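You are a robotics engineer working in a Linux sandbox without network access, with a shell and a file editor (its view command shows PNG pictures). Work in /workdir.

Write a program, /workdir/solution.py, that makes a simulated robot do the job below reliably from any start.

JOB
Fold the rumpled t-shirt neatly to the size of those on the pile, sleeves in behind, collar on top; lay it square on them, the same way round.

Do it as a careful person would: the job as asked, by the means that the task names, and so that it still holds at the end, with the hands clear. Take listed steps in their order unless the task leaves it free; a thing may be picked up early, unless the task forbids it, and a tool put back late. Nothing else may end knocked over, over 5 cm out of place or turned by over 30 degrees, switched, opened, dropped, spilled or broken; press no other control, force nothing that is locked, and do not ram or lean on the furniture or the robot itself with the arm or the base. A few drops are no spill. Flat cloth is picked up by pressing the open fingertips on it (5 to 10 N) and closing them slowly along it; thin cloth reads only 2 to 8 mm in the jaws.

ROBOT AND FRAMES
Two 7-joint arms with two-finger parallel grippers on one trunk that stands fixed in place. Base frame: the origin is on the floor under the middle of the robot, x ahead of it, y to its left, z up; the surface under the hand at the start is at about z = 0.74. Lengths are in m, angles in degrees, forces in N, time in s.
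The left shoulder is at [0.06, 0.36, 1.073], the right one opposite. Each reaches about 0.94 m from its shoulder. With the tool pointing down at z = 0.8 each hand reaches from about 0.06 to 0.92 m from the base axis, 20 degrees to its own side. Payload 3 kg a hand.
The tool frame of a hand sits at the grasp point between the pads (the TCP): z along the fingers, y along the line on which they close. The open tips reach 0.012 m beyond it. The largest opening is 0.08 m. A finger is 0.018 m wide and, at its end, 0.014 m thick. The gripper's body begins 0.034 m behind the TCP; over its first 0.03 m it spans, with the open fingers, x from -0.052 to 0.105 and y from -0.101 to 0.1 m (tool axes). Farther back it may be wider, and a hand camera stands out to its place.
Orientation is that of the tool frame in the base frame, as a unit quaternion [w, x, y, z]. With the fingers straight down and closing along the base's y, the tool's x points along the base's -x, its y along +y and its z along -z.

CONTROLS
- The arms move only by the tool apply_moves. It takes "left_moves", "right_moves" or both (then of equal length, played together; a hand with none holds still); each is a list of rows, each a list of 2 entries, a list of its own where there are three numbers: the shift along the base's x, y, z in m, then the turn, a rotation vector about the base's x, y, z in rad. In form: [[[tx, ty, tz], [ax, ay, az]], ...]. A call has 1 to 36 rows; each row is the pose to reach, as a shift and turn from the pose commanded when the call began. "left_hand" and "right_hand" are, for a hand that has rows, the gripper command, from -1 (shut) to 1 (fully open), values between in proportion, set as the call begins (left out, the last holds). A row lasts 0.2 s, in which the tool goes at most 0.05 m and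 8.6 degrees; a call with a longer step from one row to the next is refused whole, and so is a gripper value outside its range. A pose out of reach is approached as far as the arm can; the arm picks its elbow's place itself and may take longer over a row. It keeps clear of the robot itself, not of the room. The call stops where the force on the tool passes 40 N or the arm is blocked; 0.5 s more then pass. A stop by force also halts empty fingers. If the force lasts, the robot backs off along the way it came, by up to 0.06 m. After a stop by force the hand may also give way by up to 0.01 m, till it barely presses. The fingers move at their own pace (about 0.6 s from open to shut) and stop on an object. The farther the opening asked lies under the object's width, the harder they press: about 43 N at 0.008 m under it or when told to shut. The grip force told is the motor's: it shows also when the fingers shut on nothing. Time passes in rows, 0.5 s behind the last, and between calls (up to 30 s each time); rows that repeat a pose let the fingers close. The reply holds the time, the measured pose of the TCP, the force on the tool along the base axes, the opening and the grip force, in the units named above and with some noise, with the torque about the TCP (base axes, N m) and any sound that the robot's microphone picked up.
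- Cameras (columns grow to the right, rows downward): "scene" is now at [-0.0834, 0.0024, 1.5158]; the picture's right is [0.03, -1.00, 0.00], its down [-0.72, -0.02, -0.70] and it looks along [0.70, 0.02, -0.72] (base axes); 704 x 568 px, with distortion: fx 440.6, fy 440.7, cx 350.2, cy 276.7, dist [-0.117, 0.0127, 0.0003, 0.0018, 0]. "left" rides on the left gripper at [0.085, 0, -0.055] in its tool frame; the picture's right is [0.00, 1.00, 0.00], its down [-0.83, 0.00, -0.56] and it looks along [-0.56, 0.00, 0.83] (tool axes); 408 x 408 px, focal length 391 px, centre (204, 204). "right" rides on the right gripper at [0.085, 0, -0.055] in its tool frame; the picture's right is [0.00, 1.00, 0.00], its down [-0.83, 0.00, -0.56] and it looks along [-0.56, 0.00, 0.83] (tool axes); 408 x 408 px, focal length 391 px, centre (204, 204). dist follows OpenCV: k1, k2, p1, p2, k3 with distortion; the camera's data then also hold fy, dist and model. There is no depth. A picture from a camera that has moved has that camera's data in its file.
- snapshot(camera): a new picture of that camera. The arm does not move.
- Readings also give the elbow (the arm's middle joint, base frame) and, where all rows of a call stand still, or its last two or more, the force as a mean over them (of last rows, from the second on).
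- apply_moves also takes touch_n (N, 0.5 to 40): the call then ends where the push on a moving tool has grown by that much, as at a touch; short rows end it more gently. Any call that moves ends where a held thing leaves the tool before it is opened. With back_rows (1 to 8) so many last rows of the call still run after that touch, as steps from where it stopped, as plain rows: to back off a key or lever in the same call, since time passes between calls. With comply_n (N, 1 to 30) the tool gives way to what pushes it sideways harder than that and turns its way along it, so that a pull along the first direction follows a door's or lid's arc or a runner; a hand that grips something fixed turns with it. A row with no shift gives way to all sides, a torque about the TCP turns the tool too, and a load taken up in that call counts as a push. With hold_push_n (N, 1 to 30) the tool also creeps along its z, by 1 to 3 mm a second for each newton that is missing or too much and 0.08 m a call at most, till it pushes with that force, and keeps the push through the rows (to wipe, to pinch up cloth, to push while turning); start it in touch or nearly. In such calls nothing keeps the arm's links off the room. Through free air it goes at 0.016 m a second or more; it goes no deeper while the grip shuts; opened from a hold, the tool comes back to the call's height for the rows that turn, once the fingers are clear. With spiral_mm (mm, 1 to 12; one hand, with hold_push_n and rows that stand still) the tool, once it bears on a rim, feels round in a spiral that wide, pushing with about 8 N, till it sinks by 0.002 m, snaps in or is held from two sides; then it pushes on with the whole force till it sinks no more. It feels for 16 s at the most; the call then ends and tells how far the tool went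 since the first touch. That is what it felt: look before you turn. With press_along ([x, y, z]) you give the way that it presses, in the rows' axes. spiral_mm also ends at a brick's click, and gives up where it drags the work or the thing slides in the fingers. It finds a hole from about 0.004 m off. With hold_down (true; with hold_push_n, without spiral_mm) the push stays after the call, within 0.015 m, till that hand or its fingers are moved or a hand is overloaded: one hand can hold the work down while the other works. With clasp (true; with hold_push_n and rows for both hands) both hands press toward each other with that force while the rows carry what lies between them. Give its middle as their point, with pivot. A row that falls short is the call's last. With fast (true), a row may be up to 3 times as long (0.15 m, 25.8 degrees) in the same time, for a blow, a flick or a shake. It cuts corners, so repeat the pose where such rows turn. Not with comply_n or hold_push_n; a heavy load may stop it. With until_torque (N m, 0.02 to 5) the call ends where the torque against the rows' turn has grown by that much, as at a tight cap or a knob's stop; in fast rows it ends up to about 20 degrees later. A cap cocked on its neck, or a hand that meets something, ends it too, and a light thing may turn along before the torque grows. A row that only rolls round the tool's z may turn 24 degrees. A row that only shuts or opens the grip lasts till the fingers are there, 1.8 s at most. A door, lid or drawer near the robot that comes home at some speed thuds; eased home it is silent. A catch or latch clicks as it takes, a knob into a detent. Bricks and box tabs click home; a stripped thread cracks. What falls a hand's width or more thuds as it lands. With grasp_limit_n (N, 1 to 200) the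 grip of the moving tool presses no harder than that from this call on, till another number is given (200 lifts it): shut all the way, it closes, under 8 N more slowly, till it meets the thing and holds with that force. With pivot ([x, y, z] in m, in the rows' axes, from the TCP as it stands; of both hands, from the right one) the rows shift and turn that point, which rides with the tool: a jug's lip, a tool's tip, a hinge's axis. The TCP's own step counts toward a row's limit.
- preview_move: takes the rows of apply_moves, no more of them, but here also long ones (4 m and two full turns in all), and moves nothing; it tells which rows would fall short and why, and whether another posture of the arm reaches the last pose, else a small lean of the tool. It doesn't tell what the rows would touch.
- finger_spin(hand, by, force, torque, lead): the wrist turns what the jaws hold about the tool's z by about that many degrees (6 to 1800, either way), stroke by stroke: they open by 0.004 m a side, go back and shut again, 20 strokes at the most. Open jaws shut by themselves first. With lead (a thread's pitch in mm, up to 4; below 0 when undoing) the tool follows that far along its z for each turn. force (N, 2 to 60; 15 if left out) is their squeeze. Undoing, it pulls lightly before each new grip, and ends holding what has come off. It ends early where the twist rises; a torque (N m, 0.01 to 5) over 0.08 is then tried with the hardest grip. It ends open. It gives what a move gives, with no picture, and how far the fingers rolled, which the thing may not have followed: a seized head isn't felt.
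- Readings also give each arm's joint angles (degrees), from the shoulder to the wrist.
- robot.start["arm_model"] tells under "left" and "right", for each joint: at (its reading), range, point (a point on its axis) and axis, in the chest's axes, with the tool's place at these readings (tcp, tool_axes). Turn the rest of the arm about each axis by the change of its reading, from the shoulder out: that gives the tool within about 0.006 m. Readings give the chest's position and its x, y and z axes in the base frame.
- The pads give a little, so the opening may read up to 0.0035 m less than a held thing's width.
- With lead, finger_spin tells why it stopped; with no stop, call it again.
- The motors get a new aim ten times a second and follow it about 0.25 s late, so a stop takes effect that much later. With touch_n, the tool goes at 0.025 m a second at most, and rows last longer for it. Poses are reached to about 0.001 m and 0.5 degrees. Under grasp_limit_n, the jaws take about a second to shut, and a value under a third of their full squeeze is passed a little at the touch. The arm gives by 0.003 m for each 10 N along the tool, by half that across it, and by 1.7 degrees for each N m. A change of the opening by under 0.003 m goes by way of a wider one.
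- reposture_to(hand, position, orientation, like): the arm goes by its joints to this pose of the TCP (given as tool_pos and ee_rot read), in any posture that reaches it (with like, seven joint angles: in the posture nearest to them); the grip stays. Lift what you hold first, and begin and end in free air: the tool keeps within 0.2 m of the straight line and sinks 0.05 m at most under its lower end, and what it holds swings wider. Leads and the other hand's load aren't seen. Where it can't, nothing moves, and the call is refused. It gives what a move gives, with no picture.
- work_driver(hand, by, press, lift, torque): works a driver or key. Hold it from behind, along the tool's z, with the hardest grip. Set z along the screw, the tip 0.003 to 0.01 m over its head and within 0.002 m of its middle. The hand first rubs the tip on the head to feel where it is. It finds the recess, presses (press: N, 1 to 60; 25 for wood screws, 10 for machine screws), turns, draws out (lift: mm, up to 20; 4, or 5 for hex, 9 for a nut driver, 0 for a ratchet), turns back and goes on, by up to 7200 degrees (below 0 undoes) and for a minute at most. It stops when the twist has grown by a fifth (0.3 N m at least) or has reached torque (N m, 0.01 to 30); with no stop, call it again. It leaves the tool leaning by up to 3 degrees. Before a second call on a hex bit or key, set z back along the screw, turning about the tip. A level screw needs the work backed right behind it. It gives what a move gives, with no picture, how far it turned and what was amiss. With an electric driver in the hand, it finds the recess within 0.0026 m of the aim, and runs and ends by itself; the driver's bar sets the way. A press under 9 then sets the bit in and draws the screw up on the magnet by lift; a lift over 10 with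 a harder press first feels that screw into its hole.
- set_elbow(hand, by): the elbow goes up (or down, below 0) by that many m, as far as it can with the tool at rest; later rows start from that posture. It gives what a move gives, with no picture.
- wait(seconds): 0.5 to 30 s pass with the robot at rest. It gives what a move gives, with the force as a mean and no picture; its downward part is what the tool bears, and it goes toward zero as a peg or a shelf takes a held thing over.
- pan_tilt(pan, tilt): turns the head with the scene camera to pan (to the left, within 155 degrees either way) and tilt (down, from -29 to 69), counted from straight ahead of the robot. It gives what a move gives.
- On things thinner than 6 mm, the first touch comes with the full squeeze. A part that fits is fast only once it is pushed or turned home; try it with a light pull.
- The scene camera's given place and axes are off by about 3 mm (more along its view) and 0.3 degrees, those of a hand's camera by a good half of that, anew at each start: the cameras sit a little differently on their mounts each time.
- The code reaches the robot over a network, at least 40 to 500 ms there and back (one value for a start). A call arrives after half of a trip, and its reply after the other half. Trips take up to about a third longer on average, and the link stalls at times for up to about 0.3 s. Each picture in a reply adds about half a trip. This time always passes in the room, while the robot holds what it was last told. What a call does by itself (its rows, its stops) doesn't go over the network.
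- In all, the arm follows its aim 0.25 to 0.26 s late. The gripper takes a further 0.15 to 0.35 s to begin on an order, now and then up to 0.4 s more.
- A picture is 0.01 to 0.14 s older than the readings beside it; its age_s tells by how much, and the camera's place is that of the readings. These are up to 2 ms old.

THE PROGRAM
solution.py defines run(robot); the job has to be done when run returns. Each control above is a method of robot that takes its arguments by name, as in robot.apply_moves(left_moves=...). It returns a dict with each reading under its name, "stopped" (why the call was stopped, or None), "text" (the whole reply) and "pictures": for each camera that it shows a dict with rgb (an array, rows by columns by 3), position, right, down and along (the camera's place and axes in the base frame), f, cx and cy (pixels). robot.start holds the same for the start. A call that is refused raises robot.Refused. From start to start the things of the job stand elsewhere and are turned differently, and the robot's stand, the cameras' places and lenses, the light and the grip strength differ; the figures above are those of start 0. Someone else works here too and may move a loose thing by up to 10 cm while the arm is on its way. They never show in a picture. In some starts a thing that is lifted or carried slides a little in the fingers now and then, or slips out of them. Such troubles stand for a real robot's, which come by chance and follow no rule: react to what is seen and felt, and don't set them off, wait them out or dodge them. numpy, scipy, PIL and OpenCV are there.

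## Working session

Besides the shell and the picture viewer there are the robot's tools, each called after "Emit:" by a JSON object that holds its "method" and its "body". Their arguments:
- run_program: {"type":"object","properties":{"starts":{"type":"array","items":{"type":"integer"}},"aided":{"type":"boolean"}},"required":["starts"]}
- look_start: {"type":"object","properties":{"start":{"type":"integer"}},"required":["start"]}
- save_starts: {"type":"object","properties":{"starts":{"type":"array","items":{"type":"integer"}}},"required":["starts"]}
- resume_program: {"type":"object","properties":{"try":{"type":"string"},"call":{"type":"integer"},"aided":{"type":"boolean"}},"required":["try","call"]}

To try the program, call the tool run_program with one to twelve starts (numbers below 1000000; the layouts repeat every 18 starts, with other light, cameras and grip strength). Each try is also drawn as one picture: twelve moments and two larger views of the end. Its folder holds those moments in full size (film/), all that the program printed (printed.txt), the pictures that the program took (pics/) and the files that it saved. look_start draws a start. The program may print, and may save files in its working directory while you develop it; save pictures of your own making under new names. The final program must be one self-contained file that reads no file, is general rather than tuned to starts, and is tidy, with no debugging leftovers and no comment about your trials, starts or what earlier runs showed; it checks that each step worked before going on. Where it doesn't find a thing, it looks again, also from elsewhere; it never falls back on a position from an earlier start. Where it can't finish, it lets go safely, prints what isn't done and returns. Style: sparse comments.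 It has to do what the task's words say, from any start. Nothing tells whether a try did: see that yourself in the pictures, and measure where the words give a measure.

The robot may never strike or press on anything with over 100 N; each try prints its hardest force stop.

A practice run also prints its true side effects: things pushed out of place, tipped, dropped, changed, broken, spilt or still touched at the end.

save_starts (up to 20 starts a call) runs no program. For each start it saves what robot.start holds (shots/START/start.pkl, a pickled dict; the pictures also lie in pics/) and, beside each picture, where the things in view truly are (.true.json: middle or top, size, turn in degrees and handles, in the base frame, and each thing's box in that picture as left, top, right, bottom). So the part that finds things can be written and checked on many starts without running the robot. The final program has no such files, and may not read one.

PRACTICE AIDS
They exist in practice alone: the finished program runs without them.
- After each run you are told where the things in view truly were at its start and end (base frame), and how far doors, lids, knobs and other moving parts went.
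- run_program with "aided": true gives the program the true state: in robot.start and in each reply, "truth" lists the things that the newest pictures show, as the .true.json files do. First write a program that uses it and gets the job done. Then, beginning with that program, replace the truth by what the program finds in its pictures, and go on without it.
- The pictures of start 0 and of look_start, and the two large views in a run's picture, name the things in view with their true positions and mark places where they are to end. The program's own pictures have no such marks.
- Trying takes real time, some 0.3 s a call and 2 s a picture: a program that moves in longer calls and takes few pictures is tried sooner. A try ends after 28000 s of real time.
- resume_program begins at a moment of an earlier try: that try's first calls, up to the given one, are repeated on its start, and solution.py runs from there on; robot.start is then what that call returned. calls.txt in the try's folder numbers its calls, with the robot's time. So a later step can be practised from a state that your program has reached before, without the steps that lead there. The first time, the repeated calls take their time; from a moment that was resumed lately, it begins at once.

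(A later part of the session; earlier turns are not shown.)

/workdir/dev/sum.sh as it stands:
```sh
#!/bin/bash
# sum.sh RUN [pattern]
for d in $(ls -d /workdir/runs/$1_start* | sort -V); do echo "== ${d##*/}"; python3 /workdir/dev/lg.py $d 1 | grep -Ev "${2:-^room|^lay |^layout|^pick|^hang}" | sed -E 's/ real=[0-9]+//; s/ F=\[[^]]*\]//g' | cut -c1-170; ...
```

```bash
cd /workdir; sed -n 290,560p dev/p3_job.py; cat dev/lg.py dev/mont.py dev/show.sh
```

```text
        touch = TABLE_Z + max(depth + 0.01 - np.clip(self.edge - NEAREST_X, 0, 0.05), 0.2)
        self.arms.move(self.level(near, self.arms.pose("left").z, width), self.level(near, touch, width),
                       self.level(far - 0.08, TABLE_Z + 0.07, width, 0), self.level(far, TABLE_Z + 0.022, width, 0),
                       step=0.04, slack=0.04)
        self.let_go(HANDS, sweep)

    def lay_toward(self, width, depth, sweep=0.035):
        """Draw the hanging shirt out toward the robot; the side that faced away ends up on top."""
        near = complex(self.near_line, self.middle)
        far, clear = near + depth + 0.04, TABLE_Z + depth + 0.04
        while far.real > near.real + 0.25 and not feasible(self.level(far + 0.015, clear, width)):
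            far -= 0.01
        touch = TABLE_Z + min(depth, (far - near).real - 0.02)
        note("lay_toward", near, far, depth)
        self.arms.move(self.level(far - 0.06, clear, width), *[self.level(far, clear, width)] * 3, self.level(far, touch, width),
                       self.level(near + 0.08, TABLE_Z + 0.07, width, 0), self.level(near, TABLE_Z + 0.022, width, 0),
                       step=0.04, slack=0.04)
        self.let_go(HANDS, -sweep)

    def edge_plans(self, layout):
        """Plans to take the shirt by a side or by the hem, as far as their corners show."""
        plans, hems = [], {}
        for side in (1, -1):
            hem, armpit, tip = (mirrored(CUT[name], side) for name in ("hem", "armpit", "sleeve"))
            hems[side] = layout.corner("hem", side)
            low = hems[side] or layout.nearest(hem)
            tops = [(layout.corner("sleeve", side) or layout.nearest(tip), tip, 0)]
            if layout.covers(BODY_PANEL) > 0.9:
                tops.append((layout.rim(armpit - 0.007j * side, 1) - 0.006 * layout.axis, mirrored(CUT["shoulder"], side), 3))
            for top, ideal, extra in tops:
                errors = abs(low - layout.place(hem)), abs(top - layout.place(ideal))
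                if max(errors) < 0.07 and layout.shows(hem, armpit) > 0.35:
                    along = unit(top - low)
                    inward = -1j * side * along
                    ends = low + 0.016 * along + 0.003 * inward, top - 0.006 * along + 0.012 * inward
                    plans += self.pair_plans(*ends, cost=extra + 40 * sum(errors), taut=abs(ends[0] - ends[1]) + 0.006, depth=0.45)
        if None not in hems.values() and layout.covers(BODY_PANEL) < 0.9:
            along = unit(hems[1] - hems[-1])
            ends = [hems[side] - 0.016 * side * along + 0.003 * layout.axis for side in (1, -1)]
            plans += self.pair_plans(*ends, cost=4, taut=2 * CUT["hem"].imag - 0.026, depth=LENGTH)
        return plans

    def spread(self, layout):
        plan = layout.score > 0.3 and self.best_plan(self.edge_plans(layout))
        if plan:
            note("STEP edge", plan["cost"], plan["taut"], plan["depth"])
            self.pinch(plan["poses"])
            width = self.hang(plan["taut"], TABLE_Z + plan["depth"] + 0.07)
            lay = self.lay_toward if self.near_line and not self.hanging()[1] else self.lay_away
            lay(width, plan["depth"])
        else:
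            note("STEP ends")
            hand = self.take_corner()
            self.trail(hand)
            self.take_tip(OTHER[hand])
            self.lay_away(self.hang(0.56, HANG_Z), self.hanging()[0])

    def put_down(self):
        """Lay whatever the hands still hold on the free strip and open them."""
        arms = self.arms
        held = [h for h in HANDS if arms.holds(h)]
        with contextlib.suppress(Trouble):
            if held and arms.pose(held[0]).z > TABLE_Z + 0.15:
                if len(held) == 1:
                    self.stand_aside(OTHER[held[0]])
                    self.trail(held[0])
                else:
                    width = abs(arms.pose("left").p - arms.pose("right").p)
                    arms.move(self.level(complex(self.edge + 0.2, self.middle), arms.pose("left").z, width), slack=0.1)
        with contextlib.suppress(Trouble):
            held = [h for h in HANDS if arms.holds(h)]
            if held:
                arms.move({h: leaning(h, arms.pose(h).but(z=min(arms.pose(h).z, TABLE_Z + 0.09))) for h in held}, slack=0.1)
        with contextlib.suppress(Trouble):
            if arms.shut:
                self.let_go(list(arms.shut))


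# ---------------------------------------------------------------- folding

def arc(poses, travel, height):
    """Stops that carry each held edge by its travel, over a crease half way."""
    route = []
    for angle in np.radians(np.arange(20, 181, 20)):
        s, rise = (1 - np.cos(angle)) / 2, abs(np.sin(angle)) ** 0.7
        lifts = {h: rise * min(0.42 * abs(travel(p.p)), height) + 0.014 * s for h, p in poses.items()}
        route.append(spaced({h: leaning(h, p.but(p=p.p + s * travel(p.p), z=p.z + lifts[h])) for h, p in poses.items()}))
    return route


class Job(Spreader):
    def __init__(self, robot):
        super().__init__(robot)
        self.folds, self.repeats, self.axis = 0, 0, None

    @property
    def half(self):
        return self.pile.width / 2 + 0.003

    def crease_plans(self, layout):
        """Plans to take the shirt, flat and print up, on the line of a side fold."""
        if layout.covers(BODY_PANEL) < 0.93 or layout.excess() > 0.003 or area(self.print) < 0.7 * self.sun_area:
            return []
        plans, flap_beyond = [], bool(self.near_line)
        for side in (1, -1):
            hem, top = (layout.rim(complex(0.2, side * (self.half + out)), end) for end, out in ((-1, 0.004), (1, 0.008)))
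            if abs(layout.local(hem).real) < 0.015 and abs(top - hem) > 0.385 and layout.covers(SLEEVES[side]) > 0.4:
                ends = hem + 0.014 * layout.axis, top - 0.016 * layout.axis
                plans += [plan for plan in self.pair_plans(*ends, taut=abs(ends[0] - ends[1]) + pick("taut", 0.012, 0.025))
                          if (side * dot(plan["poses"]["left"].p - plan["poses"]["right"].p, layout.axis) < 0) == flap_beyond]
        return plans

    def fold_first_side(self, layout):
        """Hang the shirt from the crease, so that the flap falls against its back, and lay it down on its front."""
        plan = self.best_plan(self.crease_plans(layout))
        if not plan:
            return self.spread(layout)
        note("STEP crease", plan["cost"], plan["taut"])
        depth = CUT["sleeve"].imag + self.half
        self.pinch(plan["poses"])
        self.folds = 1
        lay = self.lay_toward if self.near_line else self.lay_away
        lay(self.hang(plan["taut"], TABLE_Z + depth + 0.07), depth, pick("csweep", 0.035, 0.015))

    def turn_over(self, plans, travel, height):
        """Pinch by the best of the plans and lay the held edge down where travel takes it."""
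        plan = self.best_plan(plans, lambda poses: arc(poses, travel, height))
        if not plan:
            raise Trouble("the next fold is out of reach")
        note("STEP turn", self.folds, plan["cost"], [(h, p.p, p.yaw, p.lean) for h, p in plan["poses"].items()])
        self.pinch(plan["poses"])
        self.folds += 1
        held = {h: self.arms.pose(h) for h in plan["poses"]}
        self.arms.move(*arc(held, travel, height), step=0.03, slack=0.025)
        self.let_go(list(held), 0.03 * unit(travel(next(iter(held.values())).p)))

    def fold_second_side(self, layout):
        side = np.sign(layout.shape.centre.imag)
        inward = -1j * side * layout.axis
        hem = layout.rim(layout.local(layout.rim(0.1 + 0.14j * side, -1)).real + 0.016, 1j * side)
        sleeve = layout.corner("sleeve", side, 0.05) or layout.rim(CUT["sleeve"].real, 1j * side)
        first = np.mean([abs(layout.local(layout.rim(x, -1j * side)).imag) for x in (0.08, 0.16, 0.24, 0.32)])
        crease = layout.place(1j * side * (1.5 * self.half - first / 2))
        plans = self.pair_plans(hem + 0.002 * inward, sleeve + 0.01 * inward, inward, 45)
        # The pinch draws the shirt toward the hands, and the bend takes up some cloth.
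        self.turn_over(plans, lambda p: inward * (2 * dot(crease - p, inward) - 0.048), 0.09)

    def fold_in_half(self, layout):
        """Lay the hem on the shoulders, by its two corners or else by its middle."""
        left, right = (layout.local(layout.rim(0.03, 1j * side)).imag - 0.016 * side for side in (1, -1))
        a, b, middle = (layout.rim(complex(0.1, y), -1) + inset * layout.axis
                        for y, inset in ((left, pick("inset", 0.004, 0.01)), (right, pick("inset")), ((left + right) / 2, 0.014)))
        plans = self.pair_plans(a, b, layout.axis, 15)
        for hand in HANDS:
            plans += self.pinch_plans({hand: (middle, layout.axis)}, 15, 10)
        shoulders = layout.place(0.394)
        self.turn_over(plans, lambda p: layout.axis * dot(shoulders - p, layout.axis), pick("height", 0.1, 0.15))

    def carry_route(self, poses, box):
        """Stops that raise the folded shirt by its fold, and stops that lay it print up on the pile."""
        (hand, start), = poses.items()
        pile, hang = self.pile, box.length - 0.008 - pick("cinset")
        yaw, clear = start.yaw + heading(-pile.axis / box.axis), self.pile_z + hang + 0.04
        lift = [start.but(p=start.p + 0.8 * hang * (1 - np.cos(a)) * box.axis, z=start.z + hang * np.sin(a), lean=0)
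                for a in np.radians((20, 45, 70, 90))]
        lift.append(lift[-1].but(z=clear))
        rest = pile.fold + (0.009 + pick("cinset")) * pile.axis
        lay = [Pose(rest + (hang + 0.01) * pile.axis, clear, yaw)]
        lay += [Pose(rest + s * (hang + 0.01) * pile.axis, self.pile_z + 0.024 + s * (hang - 0.024), yaw) for s in (1, 0.5, 0)]
        return [[{hand: leaning(hand, p)} for p in part] for part in (lift, lay)]

    def carry(self, layout):
        box, plans = Box(layout), []
        note("package", box.width, box.length, heading(box.axis), area(self.shirt))
        peek(self, "package", *HANDS)
        for hand in HANDS:
            plans += [plan for plan in self.pinch_plans({hand: (box.fold + pick("cinset", 0.008, 0.02) * box.axis, box.axis)}, 0, hand == "left")
                      if abs(plan["poses"][hand].yaw + heading(-self.pile.axis / box.axis) + 70 * SIDE[hand]) < 110]
        plan = self.best_plan(plans, lambda poses: sum(self.carry_route(poses, box), []))
        if not plan:
            raise Trouble("the folded shirt is out of reach")
        self.pinch(plan["poses"])
        held = {h: self.arms.pose(h) for h in plan["poses"]}
        self.arms.move(*self.carry_route(held, box)[0], step=0.03, slack=0.03)
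        peek(self, "lifted")
        shift = self.pile_shift(self.arms.picture("scene"))
        note("shift", shift)
        if shift and abs(shift) > 0.008:
            self.pile.fold += shift
            self.sun += shift
        self.folds = 4
        self.arms.move(*self.carry_route(held, box)[1], step=0.03, slack=0.03)
        self.let_go(list(held), -0.03 * self.pile.axis)

    def lies_well(self):
        """Whether the shirt lies on the pile, smooth, square and the same way round."""
        try:
            view, z = self.top_view(self.pile.centre)
            layout, sun = folded_shirt(view)
            box = Box(layout)
        except Trouble:
            return False
        beyond = area(layout.mask & ~paint(self.pile.corners(0.018)))
        note("FINAL", z - self.pile_z, (sun - self.sun) / self.pile.axis, (box.centre - self.pile.centre) / self.pile.axis, box.width, box.length,
             heading(box.axis / self.pile.axis), round(beyond, 4), area(view.print & layout.mask) / self.sun_area, layout.misfit())
        return True

    def recognise(self, folds):
        """The shirt's layout if it lies as it should after so many folds."""
        if folds == 1:
            layouts = [Layout(self.shirt, FLAT.sides_in(self.half, [side])) for side in (1, -1)]
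        else:
            layouts = [Layout(self.shirt, FLAT.sides_in(self.half) if folds == 2 else FOLDED, self.axis)]
        layout = max(layouts, key=lambda f: f.match)
        note("check", folds, layout.match, layout.misfit(), area(self.print), heading(layout.axis),
             [round(abs(layout.rim(x, 1j) - layout.rim(x, -1j)), 3) for x in (0.03, 0.1, 0.2, 0.3, 0.37)])
        draw(self, f"fold{folds}", [], layout)
        return layout if layout.misfit() < 0.028 and area(self.print) < 0.002 else None

    def step(self):
        """Look, and do the next thing; True when the job is done."""
        if self.pile is None:
            self.find_room()
        if self.folds == 4:
            self.lies_well()
            self.park()
            return True
        self.park()
        shift = self.pile_shift(self.arms.picture("scene"))
        if shift and abs(shift) > 0.012:
            note("pile moved", shift)
            self.measure_pile(self.pile.centre + shift)
        self.survey()
        before = self.folds
        for folds in (before, before - 1):
            layout = folds > 0 and self.repeats < 3 and self.recognise(folds)
            if layout:
                self.folds, self.axis = folds, layout.axis
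                self.repeats += 1
                (self.fold_second_side, self.fold_in_half, self.carry)[folds - 1](layout)
                self.repeats = 0
                return False
        self.folds = self.repeats = 0
        layout = Layout(self.shirt)
        note("layout", layout.score, layout.match, layout.covers(BODY_PANEL), layout.excess(), area(self.print))
        draw(self, "survey", [c[0] for c in layout.corners], layout)
        self.fold_first_side(layout)
        return False


def run(robot):
    job = Job(robot)
    for _ in range(16):
        try:
            if job.step():
                return
        except Trouble as why:
            note("TROUBLE", why)
            job.put_down()
            if isinstance(why, Unseen):
                with contextlib.suppress(Trouble):
                    job.look_elsewhere()
        if job.arms.now["clock"] > 260 and job.folds == 0:
            return
import sys,re
for l in open(sys.argv[1]+'/log.txt'):
    l=re.sub(r' e=\[[^\]]*\]','',l.rstrip()); l=re.sub(r'the force on the tool ','',l); l=l.replace('  ',' ').replace(', ',',')
    if len(sys.argv)>2 and l.startswith('[') and not re.search('limit|short|blocked|left the|sound',l): continue
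    if len(sys.argv)>2 and (l.startswith('drift') or l.startswith('draw') or 'previ' in l): continue
    print(l[:230])
import sys,cv2,numpy as np
out,cols,size=sys.argv[1],int(sys.argv[2]),int(sys.argv[3])
ims=[]
for f in sys.argv[4:]:
    im=cv2.imread(f); s=size/im.shape[1]
    im=cv2.resize(im,None,fx=s,fy=s,interpolation=cv2.INTER_CUBIC if s>1 else cv2.INTER_AREA)
    cv2.putText(im,f.split('/')[-1][:-4],(3,14),0,0.45,(0,0,255),1); ims.append(im)
H=max(i.shape[0] for i in ims)
ims=[cv2.copyMakeBorder(i,0,H-i.shape[0],0,size-i.shape[1],0) for i in ims]
while len(ims)%cols: ims.append(ims[0]*0)
cv2.imwrite(out,np.vstack([np.hstack(ims[i:i+cols]) for i in range(0,len(ims),cols)]))
#!/bin/bash
# show.sh [cols] [size] [pattern]
cd /workdir; d=$(ls -d runs/* | tail -1); echo $d; sed -E 's/real=[0-9.]+ //; s/stop= \[\] //; s/apply_moves/mv/; s/ \[\]$//' $d/log.txt | grep -v snapshot | cut -c1-260 | tail -${4:-30}
python3 dev/mont.py pics/a.png ${1:-3} ${2:-660} $(ls $d/pics/*${3}*.png | grep -v '/000_')
```

Emit:
{"method": "run_program", "body": {"starts": [18,19,20,21,23,24,25,26,27,29,33,34]}}

```text
start 18: the program ran to its end; ended at 281 s after 167 calls; force stops 0; side effects: none; picture: runs/016_start18/film.png
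truly, at the start (base frame, m): teal t-shirt middle [0.662, -0.037, 0.762]; folded teal t-shirt middle [0.615, -0.33, 0.771], turned -89.0 degrees; folded teal t-shirt middle [0.625, -0.326, 0.75], turned -91.0 degrees; power resistor block middle [0.565, -0.541, 0.762], turned -90.0 degrees; capacitor block middle [0.63, -0.541, 0.766], turned -90.0 degrees; switch block middle [0.725, 0.405, 0.749], turned -90.0 degrees; diode block middle [0.565, -0.593, 0.76], turned -90.0 degrees; diode block middle [0.695, -0.541, 0.76], turned 90.0 degrees; toggle block middle [0.63, -0.593, 0.765], turned 90.0 degrees; saddle clip middle [0.785, 0.405, 0.749], turned -90.0 degrees; yellow lamp block middle [0.76, -0.541, 0.763], turned -90.0 degrees; dimmer block middle [0.695, -0.593, 0.764], turned -90.0 degrees
truly, at the end (base frame, m): teal t-shirt middle [0.615, 0.056, 0.744]; folded teal t-shirt middle [0.615, -0.33, 0.771], turned -89.0 degrees; folded teal t-shirt middle [0.625, -0.326, 0.75], turned -91.0 degrees

start 19: the program ran to its end; ended at 298 s after 156 calls; force stops 0; side effects: none; picture: runs/016_start19/film.png
truly, at the start (base frame, m): teal t-shirt middle [0.593, -0.026, 0.762]; folded teal t-shirt middle [0.515, -0.329, 0.771], turned -89.0 degrees; folded teal t-shirt middle [0.525, -0.325, 0.75], turned -91.0 degrees; saddle clip middle [0.685, 0.405, 0.749], turned -90.0 degrees; switch block middle [0.625, 0.405, 0.749], turned -90.0 degrees; capacitor block middle [0.53, -0.541, 0.766], turned -90.0 degrees; power resistor block middle [0.465, -0.541, 0.762], turned -90.0 degrees; diode block middle [0.595, -0.541, 0.76], turned 90.0 degrees; buggy motor middle [0.755, 0.432, 0.747], turned -180.0 degrees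; yellow lamp block middle [0.66, -0.541, 0.763], turned -90.0 degrees; pusher propeller middle [0.835, 0.39, 0.746], turned -90.0 degrees; toggle block middle [0.53, -0.593, 0.765], turned 90.0 degrees; diode block middle [0.465, -0.593, 0.76], turned -90.0 degrees; dimmer block middle [0.595, -0.593, 0.764], turned -90.0 degrees; power resistor block middle [0.725, -0.541, 0.762], turned -90.0 degrees; buzzer block middle [0.66, -0.593, 0.762], turned -90.0 degrees
truly, at the end (base frame, m): teal t-shirt middle [0.513, -0.329, 0.803]; folded teal t-shirt middle [0.515, -0.329, 0.771], turned -89.0 degrees; folded teal t-shirt middle [0.525, -0.325, 0.75], turned -91.0 degrees; switch block middle [0.625, 0.405, 0.749], turned -90.0 degrees; saddle clip middle [0.685, 0.405, 0.749], turned -90.0 degrees

start 20: the program ran to its end; ended at 267 s after 152 calls; force stops 0; side effects: none; picture: runs/016_start20/film.png
truly, at the start (base frame, m): teal t-shirt middle [0.675, -0.026, 0.762]; folded teal t-shirt middle [0.615, -0.279, 0.771], turned -89.0 degrees; folded teal t-shirt middle [0.625, -0.275, 0.75], turned -91.0 degrees; capacitor block middle [0.63, -0.491, 0.766], turned -90.0 degrees; diode block middle [0.695, -0.491, 0.76], turned 90.0 degrees; power resistor block middle [0.565, -0.491, 0.762], turned -90.0 degrees; switch block middle [0.725, 0.455, 0.749], turned -90.0 degrees; yellow lamp block middle [0.76, -0.491, 0.763], turned -90.0 degrees; saddle clip middle [0.785, 0.455, 0.749], turned -90.0 degrees; toggle block middle [0.63, -0.543, 0.765], turned 90.0 degrees; dimmer block middle [0.695, -0.543, 0.764], turned -90.0 degrees; power resistor block middle [0.825, -0.491, 0.762], turned -90.0 degrees; diode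 block middle [0.565, -0.543, 0.76], turned -90.0 degrees; buzzer block middle [0.76, -0.543, 0.762], turned -90.0 degrees
truly, at the end (base frame, m): teal t-shirt middle [0.623, -0.286, 0.802]; folded teal t-shirt middle [0.615, -0.279, 0.771], turned -89.0 degrees; folded teal t-shirt middle [0.625, -0.275, 0.75], turned -91.0 degrees; switch block middle [0.725, 0.455, 0.749], turned -90.0 degrees; saddle clip middle [0.785, 0.455, 0.749], turned -90.0 degrees

start 21: the program ran to its end; ended at 316 s after 155 calls; force stops 0; side effects: none; picture: runs/016_start21/film.png
truly, at the start (base frame, m): teal t-shirt middle [0.649, 0.061, 0.762]; folded teal t-shirt middle [0.565, -0.229, 0.771], turned -89.0 degrees; folded teal t-shirt middle [0.575, -0.225, 0.75], turned -91.0 degrees; power resistor block middle [0.515, -0.441, 0.762], turned -90.0 degrees; capacitor block middle [0.58, -0.441, 0.766], turned -90.0 degrees; diode block middle [0.645, -0.441, 0.76], turned 90.0 degrees; diode block middle [0.515, -0.493, 0.76], turned -90.0 degrees; yellow lamp block middle [0.71, -0.441, 0.763], turned -90.0 degrees; toggle block middle [0.58, -0.493, 0.765], turned 90.0 degrees; switch block middle [0.675, 0.505, 0.749], turned -90.0 degrees; dimmer block middle [0.645, -0.493, 0.764], turned -90.0 degrees; saddle clip middle [0.735, 0.505, 0.749], turned -90.0 degrees; power resistor block middle [0.775, -0.441, 0.762], turned -90.0 degrees; buzzer block middle [0.71, -0.493, 0.762], turned -90.0 degrees
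truly, at the end (base frame, m): teal t-shirt middle [0.554, -0.236, 0.801]; folded teal t-shirt middle [0.565, -0.229, 0.771], turned -89.0 degrees; folded teal t-shirt middle [0.575, -0.225, 0.75], turned -91.0 degrees; switch block middle [0.675, 0.505, 0.749], turned -90.0 degrees; saddle clip middle [0.735, 0.505, 0.749], turned -90.0 degrees

start 23: the program ran to its end; ended at 245 s after 145 calls; force stops 0; side effects: none; picture: runs/016_start23/film.png
truly, at the start (base frame, m): teal t-shirt middle [0.719, 0.063, 0.762]; folded teal t-shirt middle [0.665, -0.279, 0.771], turned -89.0 degrees; folded teal t-shirt middle [0.675, -0.275, 0.75], turned -91.0 degrees; capacitor block middle [0.68, -0.491, 0.766], turned -90.0 degrees; power resistor block middle [0.615, -0.491, 0.762], turned -90.0 degrees; diode block middle [0.745, -0.491, 0.76], turned 90.0 degrees; yellow lamp block middle [0.81, -0.491, 0.763], turned -90.0 degrees; toggle block middle [0.68, -0.543, 0.765], turned 90.0 degrees; diode block middle [0.615, -0.543, 0.76], turned -90.0 degrees; dimmer block middle [0.745, -0.543, 0.764], turned -90.0 degrees; power resistor block middle [0.875, -0.491, 0.762], turned -90.0 degrees; buzzer block middle [0.81, -0.543, 0.762], turned -90.0 degrees
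truly, at the end (base frame, m): teal t-shirt middle [0.696, -0.285, 0.804]; folded teal t-shirt middle [0.665, -0.279, 0.771], turned -89.0 degrees; folded teal t-shirt middle [0.675, -0.275, 0.75], turned -91.0 degrees; switch block middle [0.775, 0.455, 0.749], turned -90.0 degrees; saddle clip middle [0.835, 0.455, 0.749], turned -90.0 degrees

start 24: the program ran to its end; ended at 279 s after 166 calls; force stops 0; side effects: none; picture: runs/016_start24/film.png
truly, at the start (base frame, m): teal t-shirt middle [0.531, -0.027, 0.762]; folded teal t-shirt middle [0.465, -0.33, 0.771], turned -89.0 degrees; folded teal t-shirt middle [0.475, -0.325, 0.75], turned -91.0 degrees; saddle clip middle [0.635, 0.405, 0.749], turned -90.0 degrees; switch block middle [0.575, 0.405, 0.749], turned -90.0 degrees; pusher propeller middle [0.785, 0.39, 0.746], turned -90.0 degrees; buggy motor middle [0.705, 0.432, 0.747], turned -180.0 degrees; diode block middle [0.545, -0.541, 0.76], turned 90.0 degrees; yellow lamp block middle [0.61, -0.541, 0.763], turned -90.0 degrees; capacitor block middle [0.48, -0.541, 0.766], turned -90.0 degrees; power resistor block middle [0.675, -0.541, 0.762], turned -90.0 degrees; power resistor block middle [0.415, -0.541, 0.762], turned -90.0 degrees
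truly, at the end (base frame, m): teal t-shirt middle [0.598, 0.06, 0.744]; folded teal t-shirt middle [0.465, -0.33, 0.771], turned -89.0 degrees; folded teal t-shirt middle [0.475, -0.325, 0.75], turned -91.0 degrees; power resistor block middle [0.415, -0.541, 0.762], turned -90.0 degrees

start 25: the program ran to its end; ended at 302 s after 142 calls; force stops 0; side effects: none; picture: runs/016_start25/film.png
truly, at the start (base frame, m): teal t-shirt middle [0.676, -0.011, 0.762]; folded teal t-shirt middle [0.615, -0.279, 0.771], turned -89.0 degrees; folded teal t-shirt middle [0.625, -0.275, 0.75], turned -91.0 degrees; switch block middle [0.725, 0.455, 0.749], turned -90.0 degrees; power resistor block middle [0.565, -0.491, 0.762], turned -90.0 degrees; capacitor block middle [0.63, -0.491, 0.766], turned -90.0 degrees; saddle clip middle [0.785, 0.455, 0.749], turned -90.0 degrees; diode block middle [0.695, -0.491, 0.76], turned 90.0 degrees; diode block middle [0.565, -0.543, 0.76], turned -90.0 degrees; toggle block middle [0.63, -0.543, 0.765], turned 90.0 degrees; yellow lamp block middle [0.76, -0.491, 0.763], turned -90.0 degrees; dimmer block middle [0.695, -0.543, 0.764], turned -90.0 degrees; buggy motor middle [0.855, 0.482, 0.747], turned -180.0 degrees; power resistor block middle [0.825, -0.491, 0.762], turned -90.0 degrees; buzzer block middle [0.76, -0.543, 0.762], turned -90.0 degrees
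truly, at the end (base frame, m): teal t-shirt middle [0.608, -0.273, 0.801]; folded teal t-shirt middle [0.615, -0.279, 0.771], turned -89.0 degrees; folded teal t-shirt middle [0.625, -0.275, 0.75], turned -91.0 degrees; switch block middle [0.725, 0.455, 0.749], turned -90.0 degrees; saddle clip middle [0.785, 0.455, 0.749], turned -90.0 degrees

start 26: the program ran to its end; ended at 273 s after 136 calls; force stops 0; side effects: none; picture: runs/016_start26/film.png
truly, at the start (base frame, m): teal t-shirt middle [0.59, -0.116, 0.762]; folded teal t-shirt middle [0.515, -0.429, 0.771], turned -89.0 degrees; folded teal t-shirt middle [0.525, -0.425, 0.75], turned -91.0 degrees; switch block middle [0.625, 0.305, 0.749], turned -90.0 degrees; capacitor block middle [0.53, -0.641, 0.766], turned -90.0 degrees; power resistor block middle [0.465, -0.641, 0.762], turned -90.0 degrees; saddle clip middle [0.685, 0.305, 0.749], turned -90.0 degrees; diode block middle [0.595, -0.641, 0.76], turned 90.0 degrees; yellow lamp block middle [0.66, -0.641, 0.763], turned -90.0 degrees; toggle block middle [0.53, -0.693, 0.765], turned 90.0 degrees; diode block middle [0.465, -0.693, 0.76], turned -90.0 degrees; dimmer block middle [0.595, -0.693, 0.764], turned -90.0 degrees; buggy motor middle [0.755, 0.332, 0.747], turned -180.0 degrees; power resistor block middle [0.725, -0.641, 0.762], turned -90.0 degrees; buzzer block middle [0.66, -0.693, 0.762], turned -90.0 degrees; pusher propeller middle [0.835, 0.29, 0.746], turned -90.0 degrees
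truly, at the end (base frame, m): teal t-shirt middle [0.527, -0.443, 0.804]; folded teal t-shirt middle [0.515, -0.429, 0.771], turned -89.0 degrees; folded teal t-shirt middle [0.525, -0.425, 0.75], turned -91.0 degrees; switch block middle [0.625, 0.305, 0.749], turned -90.0 degrees; saddle clip middle [0.685, 0.305, 0.749], turned -90.0 degrees

start 27: the program ran to its end; ended at 293 s after 175 calls; force stops 0; side effects: none; picture: runs/016_start27/film.png
truly, at the start (base frame, m): teal t-shirt middle [0.693, -0.079, 0.762]; folded teal t-shirt middle [0.665, -0.379, 0.771], turned -89.0 degrees; folded teal t-shirt middle [0.675, -0.375, 0.75], turned -91.0 degrees; power resistor block middle [0.615, -0.591, 0.762], turned -90.0 degrees; switch block middle [0.775, 0.355, 0.749], turned -90.0 degrees
truly, at the end (base frame, m): teal t-shirt middle [0.634, -0.027, 0.748]; folded teal t-shirt middle [0.665, -0.379, 0.771], turned -89.0 degrees; folded teal t-shirt middle [0.675, -0.375, 0.75], turned -91.0 degrees; diode block middle [0.745, -0.591, 0.76], turned 90.0 degrees; capacitor block middle [0.68, -0.591, 0.766], turned -90.0 degrees; yellow lamp block middle [0.81, -0.591, 0.763], turned -90.0 degrees; power resistor block middle [0.615, -0.591, 0.762], turned -90.0 degrees; power resistor block middle [0.875, -0.591, 0.762], turned -90.0 degrees; dimmer block middle [0.745, -0.643, 0.764], turned -90.0 degrees; toggle block middle [0.68, -0.643, 0.765], turned 90.0 degrees; buzzer block middle [0.81, -0.643, 0.762], turned -90.0 degrees; diode block middle [0.615, -0.643, 0.76], turned -90.0 degrees

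start 29: the program ran to its end; ended at 356 s after 207 calls; force stops 0; side effects: none; picture: runs/016_start29/film.png
truly, at the start (base frame, m): teal t-shirt middle [0.64, -0.182, 0.762]; folded teal t-shirt middle [0.615, -0.479, 0.771], turned -89.0 degrees; folded teal t-shirt middle [0.625, -0.475, 0.75], turned -91.0 degrees; power resistor block middle [0.565, -0.691, 0.762], turned -90.0 degrees; switch block middle [0.725, 0.255, 0.749], turned -90.0 degrees; capacitor block middle [0.63, -0.691, 0.766], turned -90.0 degrees; saddle clip middle [0.785, 0.255, 0.749], turned -90.0 degrees
truly, at the end (base frame, m): teal t-shirt middle [0.605, -0.479, 0.798]; folded teal t-shirt middle [0.615, -0.479, 0.771], turned -89.0 degrees; folded teal t-shirt middle [0.625, -0.475, 0.75], turned -91.0 degrees; switch block middle [0.725, 0.255, 0.749], turned -90.0 degrees; saddle clip middle [0.785, 0.255, 0.749], turned -90.0 degrees

start 33: the program ran to its end; ended at 246 s after 143 calls; force stops 0; side effects: none; picture: runs/016_start33/film.png
truly, at the start (base frame, m): teal t-shirt middle [0.671, 0.046, 0.762]; folded teal t-shirt middle [0.615, -0.279, 0.771], turned -89.0 degrees; folded teal t-shirt middle [0.625, -0.275, 0.75], turned -91.0 degrees; power resistor block middle [0.565, -0.491, 0.762], turned -90.0 degrees; capacitor block middle [0.63, -0.491, 0.766], turned -90.0 degrees; diode block middle [0.695, -0.491, 0.76], turned 90.0 degrees; diode block middle [0.565, -0.543, 0.76], turned -90.0 degrees; toggle block middle [0.63, -0.543, 0.765], turned 90.0 degrees; yellow lamp block middle [0.76, -0.491, 0.763], turned -90.0 degrees; dimmer block middle [0.695, -0.543, 0.764], turned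 -90.0 degrees; buzzer block middle [0.76, -0.543, 0.762], turned -90.0 degrees; switch block middle [0.725, 0.455, 0.749], turned -90.0 degrees; power resistor block middle [0.825, -0.491, 0.762], turned -90.0 degrees; saddle clip middle [0.785, 0.455, 0.749], turned -90.0 degrees
truly, at the end (base frame, m): teal t-shirt middle [0.622, -0.289, 0.805]; folded teal t-shirt middle [0.615, -0.279, 0.771], turned -89.0 degrees; folded teal t-shirt middle [0.625, -0.275, 0.75], turned -91.0 degrees; switch block middle [0.725, 0.455, 0.749], turned -90.0 degrees; saddle clip middle [0.785, 0.455, 0.749], turned -90.0 degrees

start 34: the program ran to its end; ended at 271 s after 162 calls; force stops 0; side effects: none; picture: runs/016_start34/film.png
truly, at the start (base frame, m): teal t-shirt middle [0.577, 0.061, 0.762]; folded teal t-shirt middle [0.565, -0.229, 0.771], turned -89.0 degrees; folded teal t-shirt middle [0.575, -0.225, 0.75], turned -91.0 degrees; switch block middle [0.675, 0.505, 0.749], turned -90.0 degrees; saddle clip middle [0.735, 0.505, 0.749], turned -90.0 degrees
truly, at the end (base frame, m): teal t-shirt middle [0.569, 0.172, 0.748]; folded teal t-shirt middle [0.565, -0.229, 0.771], turned -89.0 degrees; folded teal t-shirt middle [0.575, -0.225, 0.75], turned -91.0 degrees
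```

```bash
cd /workdir; dev/sum.sh 016 '^room|^lay_|^posture|^hang|^pile|^shift|^pick' | sed -E 's/l:\[[^]]*\] w=[0-9.]+ r:\[[^]]*\] w=[0-9.]+//' | head -330
```

```text
== 016_start18
layout 0.215 0.204 0.194 0.0 0.0
STEP ends
layout 0.605 0.52 0.566 0.0 0.0
STEP edge 1.136 0.288 0.45
layout 1.133 0.925 0.977 0.0 0.005
STEP edge 1.301 0.278 0.45
layout 1.121 0.924 0.977 0.0 0.005
STEP edge 0.883 0.288 0.45
layout 1.07 0.919 0.971 0.0 0.005
STEP edge 0.64 0.301 0.45
layout 1.174 0.927 0.98 0.0 0.005
STEP edge 0.36 0.306 0.45
layout 1.222 0.937 0.987 0.0 0.005
STEP edge 0.557 0.307 0.45
== 016_start19
layout 0.212 0.208 0.199 0.0 0.0
STEP ends
layout 0.481 0.499 0.556 0.0 0.0
STEP edge 1.118 0.308 0.45
layout 1.026 0.915 0.96 0.0 0.005
STEP edge 0.59 0.299 0.45
layout 1.139 0.933 0.978 0.0 0.005
STEP crease 0.032 0.386
check 1 0.919 0.025 0.0 -91.305 [0.289,0.281,0.257,0.315,0.261]
STEP turn 1 0.001 [[left,(0.675+0.213j),-91.305,-0j],[right,(0.69-0.086j),88.695,0j]]
check 2 0.935 0.011 0.0 -91.18 [0.193,0.203,0.195,0.185,0.185]
STEP turn 2 2.494 [[left,(0.581+0.232j),-1.18,(-19.996+0.412j)],[right,(0.42+0.246j),-1.18,(6.999-0.144j)]]
check 3 0.893 0.011 0.0 -91.643 [0.0,0.0,0.0,0.201,0.187]
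package 0.193 0.207 -91.28 0.039
== 016_start20
layout 0.237 0.208 0.198 0.0 0.0
STEP ends
layout 0.389 0.44 0.49 0.001 0.0
STEP edge 1.343 0.296 0.45
layout 1.242 0.949 0.992 0.0 0.005
STEP crease 0.04 0.398
check 1 0.939 0.015 0.0 -88.225 [0.255,0.253,0.251,0.347,0.293]
STEP turn 1 0.285 [[left,(0.663+0.301j),-88.225,0j],[right,(0.759+0.011j),91.775,(-0.217+6.997j)]]
check 2 0.95 0.008 0.0 -89.718 [0.189,0.189,0.189,0.191,0.195]
STEP turn 2 2.388 [[left,(0.6+0.31j),0.282,(-20-0.099j)],[right,(0.443+0.309j),0.282,(7+0.034j)]]
[100] apply t=179.4 ['right hand out of reach,approached as far as the arm can: row 13 (row 13: the arm would meet the other arm; short by 0.041 m and 7.0 degrees)'] l:[0
TROUBLE a move ended 0.112 m short (out of reach)
check 2 0.944 0.008 0.0 -89.711 [0.189,0.189,0.189,0.191,0.195]
STEP turn 2 2.374 [[left,(0.6+0.312j),0.289,(-20-0.101j)],[right,(0.443+0.308j),0.289,(7+0.035j)]]
[108] apply t=194.8 ['left hand out of reach,approached as far as the arm can: row 13 (row 13: the arm would meet the other arm; short by 0.005 m and 2.0 degrees)','right
TROUBLE a move ended 0.094 m short (out of reach)
check 2 0.951 0.008 0.0 -89.784 [0.185,0.189,0.191,0.191,0.195]
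STEP turn 2 2.608 [[left,(0.598+0.313j),0.216,(-20-0.075j)],[right,(0.445+0.309j),0.216,(14+0.053j)]]
check 3 0.902 0.014 0.0 -91.351 [0.0,0.0,0.0,0.195,0.195]
package 0.192 0.224 -89.914 0.042
[140] apply t=245.3 stopped in row 3 (right hand): the held thing left the tool; the comma 
FINAL 0.033 (-0.009-0.01j) (0.005-0.008j) 0.177 0.212 -1.856 0.0 0.439 0.016
== 016_start21
layout 0.204 0.201 0.194 0.0 0.0
STEP ends
layout 0.733 0.543 0.59 0.0 0.0
STEP edge 0.738 0.315 0.45
layout 1.082 0.919 0.963 0.0 0.005
STEP edge 0.808 0.318 0.45
layout 1.11 0.926 0.971 0.0 0.005
STEP crease 0.037 0.367
check 1 0.906 0.024 0.0 91.508 [0.263,0.277,0.239,0.305,0.263]
STEP turn 1 0.002 [[left,(0.697+0.29j),-88.492,0j],[right,(0.681-0.001j),91.508,(-0+0j)]]
check 2 0.926 0.012 0.0 91.685 [0.199,0.201,0.187,0.179,0.177]
STEP turn 2 2.014 [[left,(0.591-0.036j),1.685,(-9.996-0.294j)],[right,(0.424-0.049j),1.685,(6.997+0.206j)]]
check 3 0.867 0.014 0.0 89.36 [0.0,0.0,0.0,0.196,0.199]
package 0.194 0.204 91.674 0.038
FINAL 0.045 (0.008-0.011j) (-0-0.01j) 0.176 0.193 -0.399 0.0 0.608 0.016
== 016_start23
layout 0.22 0.199 0.188 0.0 0.001
STEP ends
layout 0.625 0.541 0.605 0.001 0.0
STEP edge 1.893 0.318 0.45
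layout 1.063 0.901 0.95 0.0 0.005
STEP crease 0.491 0.382
check 1 0.947 0.011 0.0 -89.813 [0.253,0.252,0.245,0.337,0.273]
STEP turn 1 1.255 [[left,(0.699+0.284j),-89.813,0j],[right,(0.785-0.015j),75.187,(3.579+13.535j)]]
check 2 0.95 0.009 0.0 -90.748 [0.189,0.183,0.183,0.189,0.195]
STEP turn 2 2.483 [[left,(0.635+0.3j),-0.748,(-29.997+0.392j)],[right,(0.478+0.3j),-0.748,0j]]
[101] apply t=167.5 ['right hand out of reach,approached as far as the arm can: row 13 (row 13: the arm would meet the other arm; short by 0.037 m and 7.0 degrees)'] l:[0
TROUBLE a move ended 0.111 m short (out of reach)
check 2 0.95 0.009 0.0 -90.81 [0.189,0.185,0.183,0.187,0.195]
STEP turn 2 2.485 [[left,(0.635+0.3j),-0.81,(-29.997+0.424j)],[right,(0.478+0.3j),-0.81,0j]]
check 3 0.907 0.011 0.0 -90.311 [0.0,0.0,0.0,0.189,0.199]
package 0.189 0.213 -90.788 0.039
== 016_start24
layout 0.218 0.201 0.191 0.0 0.0
STEP ends
layout 0.745 0.574 0.634 0.0 0.001
STEP edge 0.893 0.318 0.45
layout 0.956 0.896 0.94 0.0 0.005
STEP edge 0.57 0.302 0.45
layout 1.009 0.911 0.955 0.0 0.005
STEP edge 0.299 0.306 0.45
layout 1.027 0.918 0.966 0.001 0.005
STEP edge 0.632 0.311 0.45
layout 1.045 0.914 0.957 0.0 0.005
STEP edge 0.811 0.311 0.45
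layout 1.056 0.913 0.96 0.001 0.005
STEP edge 0.849 0.316 0.45
== 016_start25
layout 0.234 0.204 0.193 0.0 0.0
STEP ends
layout 0.541 0.495 0.54 0.0 0.002
STEP edge 1.896 0.275 0.45
layout 0.865 0.892 0.949 0.0 0.004
STEP crease 0.027 0.381
check 1 0.917 0.016 0.0 -84.832 [0.252,0.258,0.262,0.356,0.292]
STEP turn 1 2.04 [[left,(0.657+0.313j),-84.832,0j],[right,(0.772+0.029j),65.168,(5.879+12.706j)]]
check 2 0.943 0.011 0.0 -89.698 [0.179,0.183,0.187,0.187,0.197]
STEP turn 2 2.437 [[left,(0.586+0.323j),0.302,(-30-0.158j)],[right,(0.44+0.313j),0.302,0j]]
[99] apply t=207.3 ['right hand out of reach,approached as far as the arm can: row 12 (row 12: the arm would meet the other arm; short by 0.04 m and 6.0 degrees)'] l:[0.5
TROUBLE a move ended 0.141 m short (out of reach)
check 2 0.943 0.011 0.0 -89.674 [0.179,0.181,0.187,0.187,0.197]
STEP turn 2 2.429 [[left,(0.586+0.323j),0.326,(-30-0.171j)],[right,(0.439+0.312j),0.326,0j]]
check 3 0.917 0.011 0.0 -90.288 [0.0,0.0,0.0,0.191,0.197]
package 0.191 0.213 -90.82 0.039
FINAL 0.035 (0.002-0.016j) (0.001+0.005j) 0.172 0.199 2.723 0.0 0.592 0.018
== 016_start26
layout 0.223 0.208 0.197 0.0 0.0
STEP ends
layout 0.483 0.519 0.574 0.0 0.001
STEP edge 1.381 0.31 0.45
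layout 1.066 0.929 0.985 0.0 0.005
STEP crease 0.04 0.367
check 1 0.948 0.015 0.0 -89.318 [0.247,0.251,0.243,0.339,0.285]
STEP turn 1 0.045 [[left,(0.639+0.134j),-89.318,0j],[right,(0.731-0.164j),90.682,(-0+0j)]]
check 2 0.969 0.006 0.0 -90.913 [0.179,0.185,0.181,0.183,0.189]
STEP turn 2 2.38 [[left,(0.43+0.156j),-0.913,(13.998-0.223j)],[right,(0.577+0.153j),179.087,(-13.998+0.223j)]]
[110] apply t=226.0 ['left hand out of reach,approached as far as the arm can: row 4 (row 4: the arm would meet the other arm; short by 0.024 m and 4.0 degrees)'] l:[0.44
TROUBLE a move ended 0.487 m short (out of reach)
check 3 0.935 0.009 0.0 -90.844 [0.0,0.0,0.0,0.187,0.191]
package 0.186 0.218 -89.951 0.04
== 016_start27
TROUBLE the pile was not found
TROUBLE the pile was not found
layout 0.202 0.201 0.192 0.0 0.0
STEP ends
layout 0.503 0.533 0.599 0.0 0.0
STEP edge 1.65 0.298 0.45
layout 1.043 0.918 0.978 0.0 0.003
STEP edge 1.526 0.314 0.45
layout 1.142 0.935 0.99 0.0 0.004
STEP edge 1.679 0.327 0.45
layout 1.222 0.944 0.995 0.0 0.004
STEP edge 1.192 0.318 0.45
layout 1.091 0.923 0.976 0.0 0.004
STEP crease 0.026 0.367
check 1 0.916 0.052 0.0 -90.198 [0.251,0.249,0.245,0.259,0.253]
layout 0.654 0.71 0.809 0.0 0.0
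STEP ends
== 016_start29
TROUBLE the pile was not found
TROUBLE the pile was not found
layout 0.205 0.206 0.196 0.0 0.0
STEP ends
layout 0.44 0.523 0.573 0.0 0.0
STEP edge 2.631 0.296 0.45
layout 0.676 0.774 0.849 0.0 0.003
STEP edge 1.401 0.277 0.45
layout 0.858 0.881 0.928 0.0 0.005
STEP edge 5.602 0.317 0.45
layout 0.794 0.809 0.891 0.0 0.004
STEP edge 0.786 0.287 0.45
layout 0.938 0.888 0.93 0.0 0.005
STEP crease 0.042 0.372
check 1 0.918 0.017 0.0 -90.652 [0.245,0.233,0.233,0.323,0.259]
STEP turn 1 0.035 [[left,(0.652+0.064j),-90.652,-0j],[right,(0.722-0.193j),89.348,0j]]
check 2 0.908 0.012 0.0 -93.009 [0.201,0.192,0.191,0.195,0.195]
STEP turn 2 2.029 [[left,(0.443+0.092j),-3.009,0j],[right,(0.611+0.072j),-3.009,(-19.972+1.05j)]]
[181] apply t=313.8 ['left hand out of reach,approached as far as the arm can: row 5 (row 5: the arm would meet the other arm; short by 0.045 m and 6.0 degrees)'] l:[0.45
TROUBLE a move ended 0.488 m short (out of reach)
check 3 0.882 0.013 0.0 -95.021 [0.0,0.0,0.0,0.202,0.194]
package 0.197 0.213 -95.043 0.041
FINAL 0.029 (-0.011+0.005j) (0.002-0.001j) 0.187 0.209 3.451 0.0 0.769 0.011
== 016_start33
layout 0.213 0.209 0.199 0.0 0.0
STEP ends
layout 0.645 0.536 0.597 0.001 0.0
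STEP edge 1.349 0.306 0.45
layout 0.948 0.89 0.941 0.0 0.005
STEP crease 0.026 0.369
check 1 0.911 0.018 0.0 -86.759 [0.263,0.261,0.262,0.353,0.301]
STEP turn 1 0.293 [[left,(0.654+0.301j),-86.759,0j],[right,(0.76+0.009j),93.241,(-0.396+6.989j)]]
check 2 0.952 0.012 0.0 -87.701 [0.187,0.187,0.187,0.189,0.202]
STEP turn 2 2.442 [[left,(0.585+0.307j),2.299,(-29.976-1.203j)],[right,(0.431+0.301j),2.299,0j]]
[100] apply t=167.9 ['right hand out of reach,approached as far as the arm can: row 12 (row 12: the arm would meet the other arm; short by 0.02 m and 3.0 degrees)'] l:[0.
TROUBLE a move ended 0.126 m short (out of reach)
check 2 0.955 0.013 0.0 -87.693 [0.187,0.187,0.187,0.189,0.201]
STEP turn 2 2.442 [[left,(0.586+0.307j),2.307,(-29.976-1.208j)],[right,(0.431+0.301j),2.307,0j]]
check 3 0.899 0.016 0.0 -87.624 [0.0,0.0,0.0,0.193,0.201]
package 0.192 0.218 -89.038 0.041
== 016_start34
layout 0.207 0.206 0.198 0.0 0.001
STEP ends
layout 0.648 0.505 0.549 0.001 0.001
STEP edge 0.487 0.313 0.45
layout 1.042 0.908 0.951 0.0 0.005
STEP edge 0.683 0.31 0.45
layout 1.143 0.927 0.968 0.0 0.005
STEP edge 0.763 0.318 0.45
layout 1.162 0.93 0.975 0.0 0.005
STEP edge 0.729 0.315 0.45
layout 1.212 0.939 0.982 0.0 0.005
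STEP crease 0.034 0.378
check 1 0.896 0.043 0.0 89.07 [0.233,0.297,0.265,0.313,0.259]
layout 0.52 0.78 0.883 0.0 0.0
STEP edge 2.152 0.267 0.45
```

```bash
cd /workdir; ls runs/016_start19 runs/016_start19/film; python3 dev/mont.py pics/a.png 4 400 $(for s in 19 20 21 23 25 26 29 33; do ls runs/016_start$s/d*_top_*.png | tail -1; done); grep -h pick runs/016_start{19,20,21,23,25,26,29,33}/log.txt | paste - - - - -
```

```text
runs/016_start19:
calls.txt
d01_top_right.png
d02_survey.npz
d02_survey.png
d03_tip.npz
d03_tip.png
d04_hang_scene.png
d05_survey.npz
d05_survey.png
d06_hang_scene.png
d07_survey.npz
d07_survey.png
d08_hang_scene.png
d09_survey.npz
d09_survey.png
d10_hang_scene.png
d11_fold1.npz
d11_fold1.png
d12_fold2.npz
d12_fold2.png
d13_fold3.npz
d13_fold3.png
d14_package_left.png
d15_package_right.png
d16_lifted_scene.png
film
film.png
log.txt
pics
printed.txt
solution.py

runs/016_start19/film:
00_0s.png
01_16s.png
02_60s.png
03_74s.png
04_98s.png
05_117s.png
06_153s.png
07_191s.png
08_220s.png
09_259s.png
10_279s.png
11_298s.png
pick taut 0.025	pick csweep 0.035	pick inset 0.01	pick height 0.1	pick cinset 0.008
pick taut 0.025	pick csweep 0.035	pick inset 0.01	pick height 0.15	pick cinset 0.008
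pick taut 0.012	pick csweep 0.035	pick inset 0.004	pick height 0.15	pick cinset 0.008
pick taut 0.012	pick csweep 0.035	pick inset 0.004	pick height 0.1	pick cinset 0.02
pick taut 0.025	pick csweep 0.015	pick inset 0.004	pick height 0.15	pick cinset 0.02
pick taut 0.012	pick csweep 0.015	pick inset 0.004	pick height 0.1	pick cinset 0.008
pick taut 0.012	pick csweep 0.035	pick inset 0.01	pick height 0.15	pick cinset 0.008
pick taut 0.012	pick csweep 0.035	pick inset 0.01	pick height 0.15	pick cinset 0.008
```

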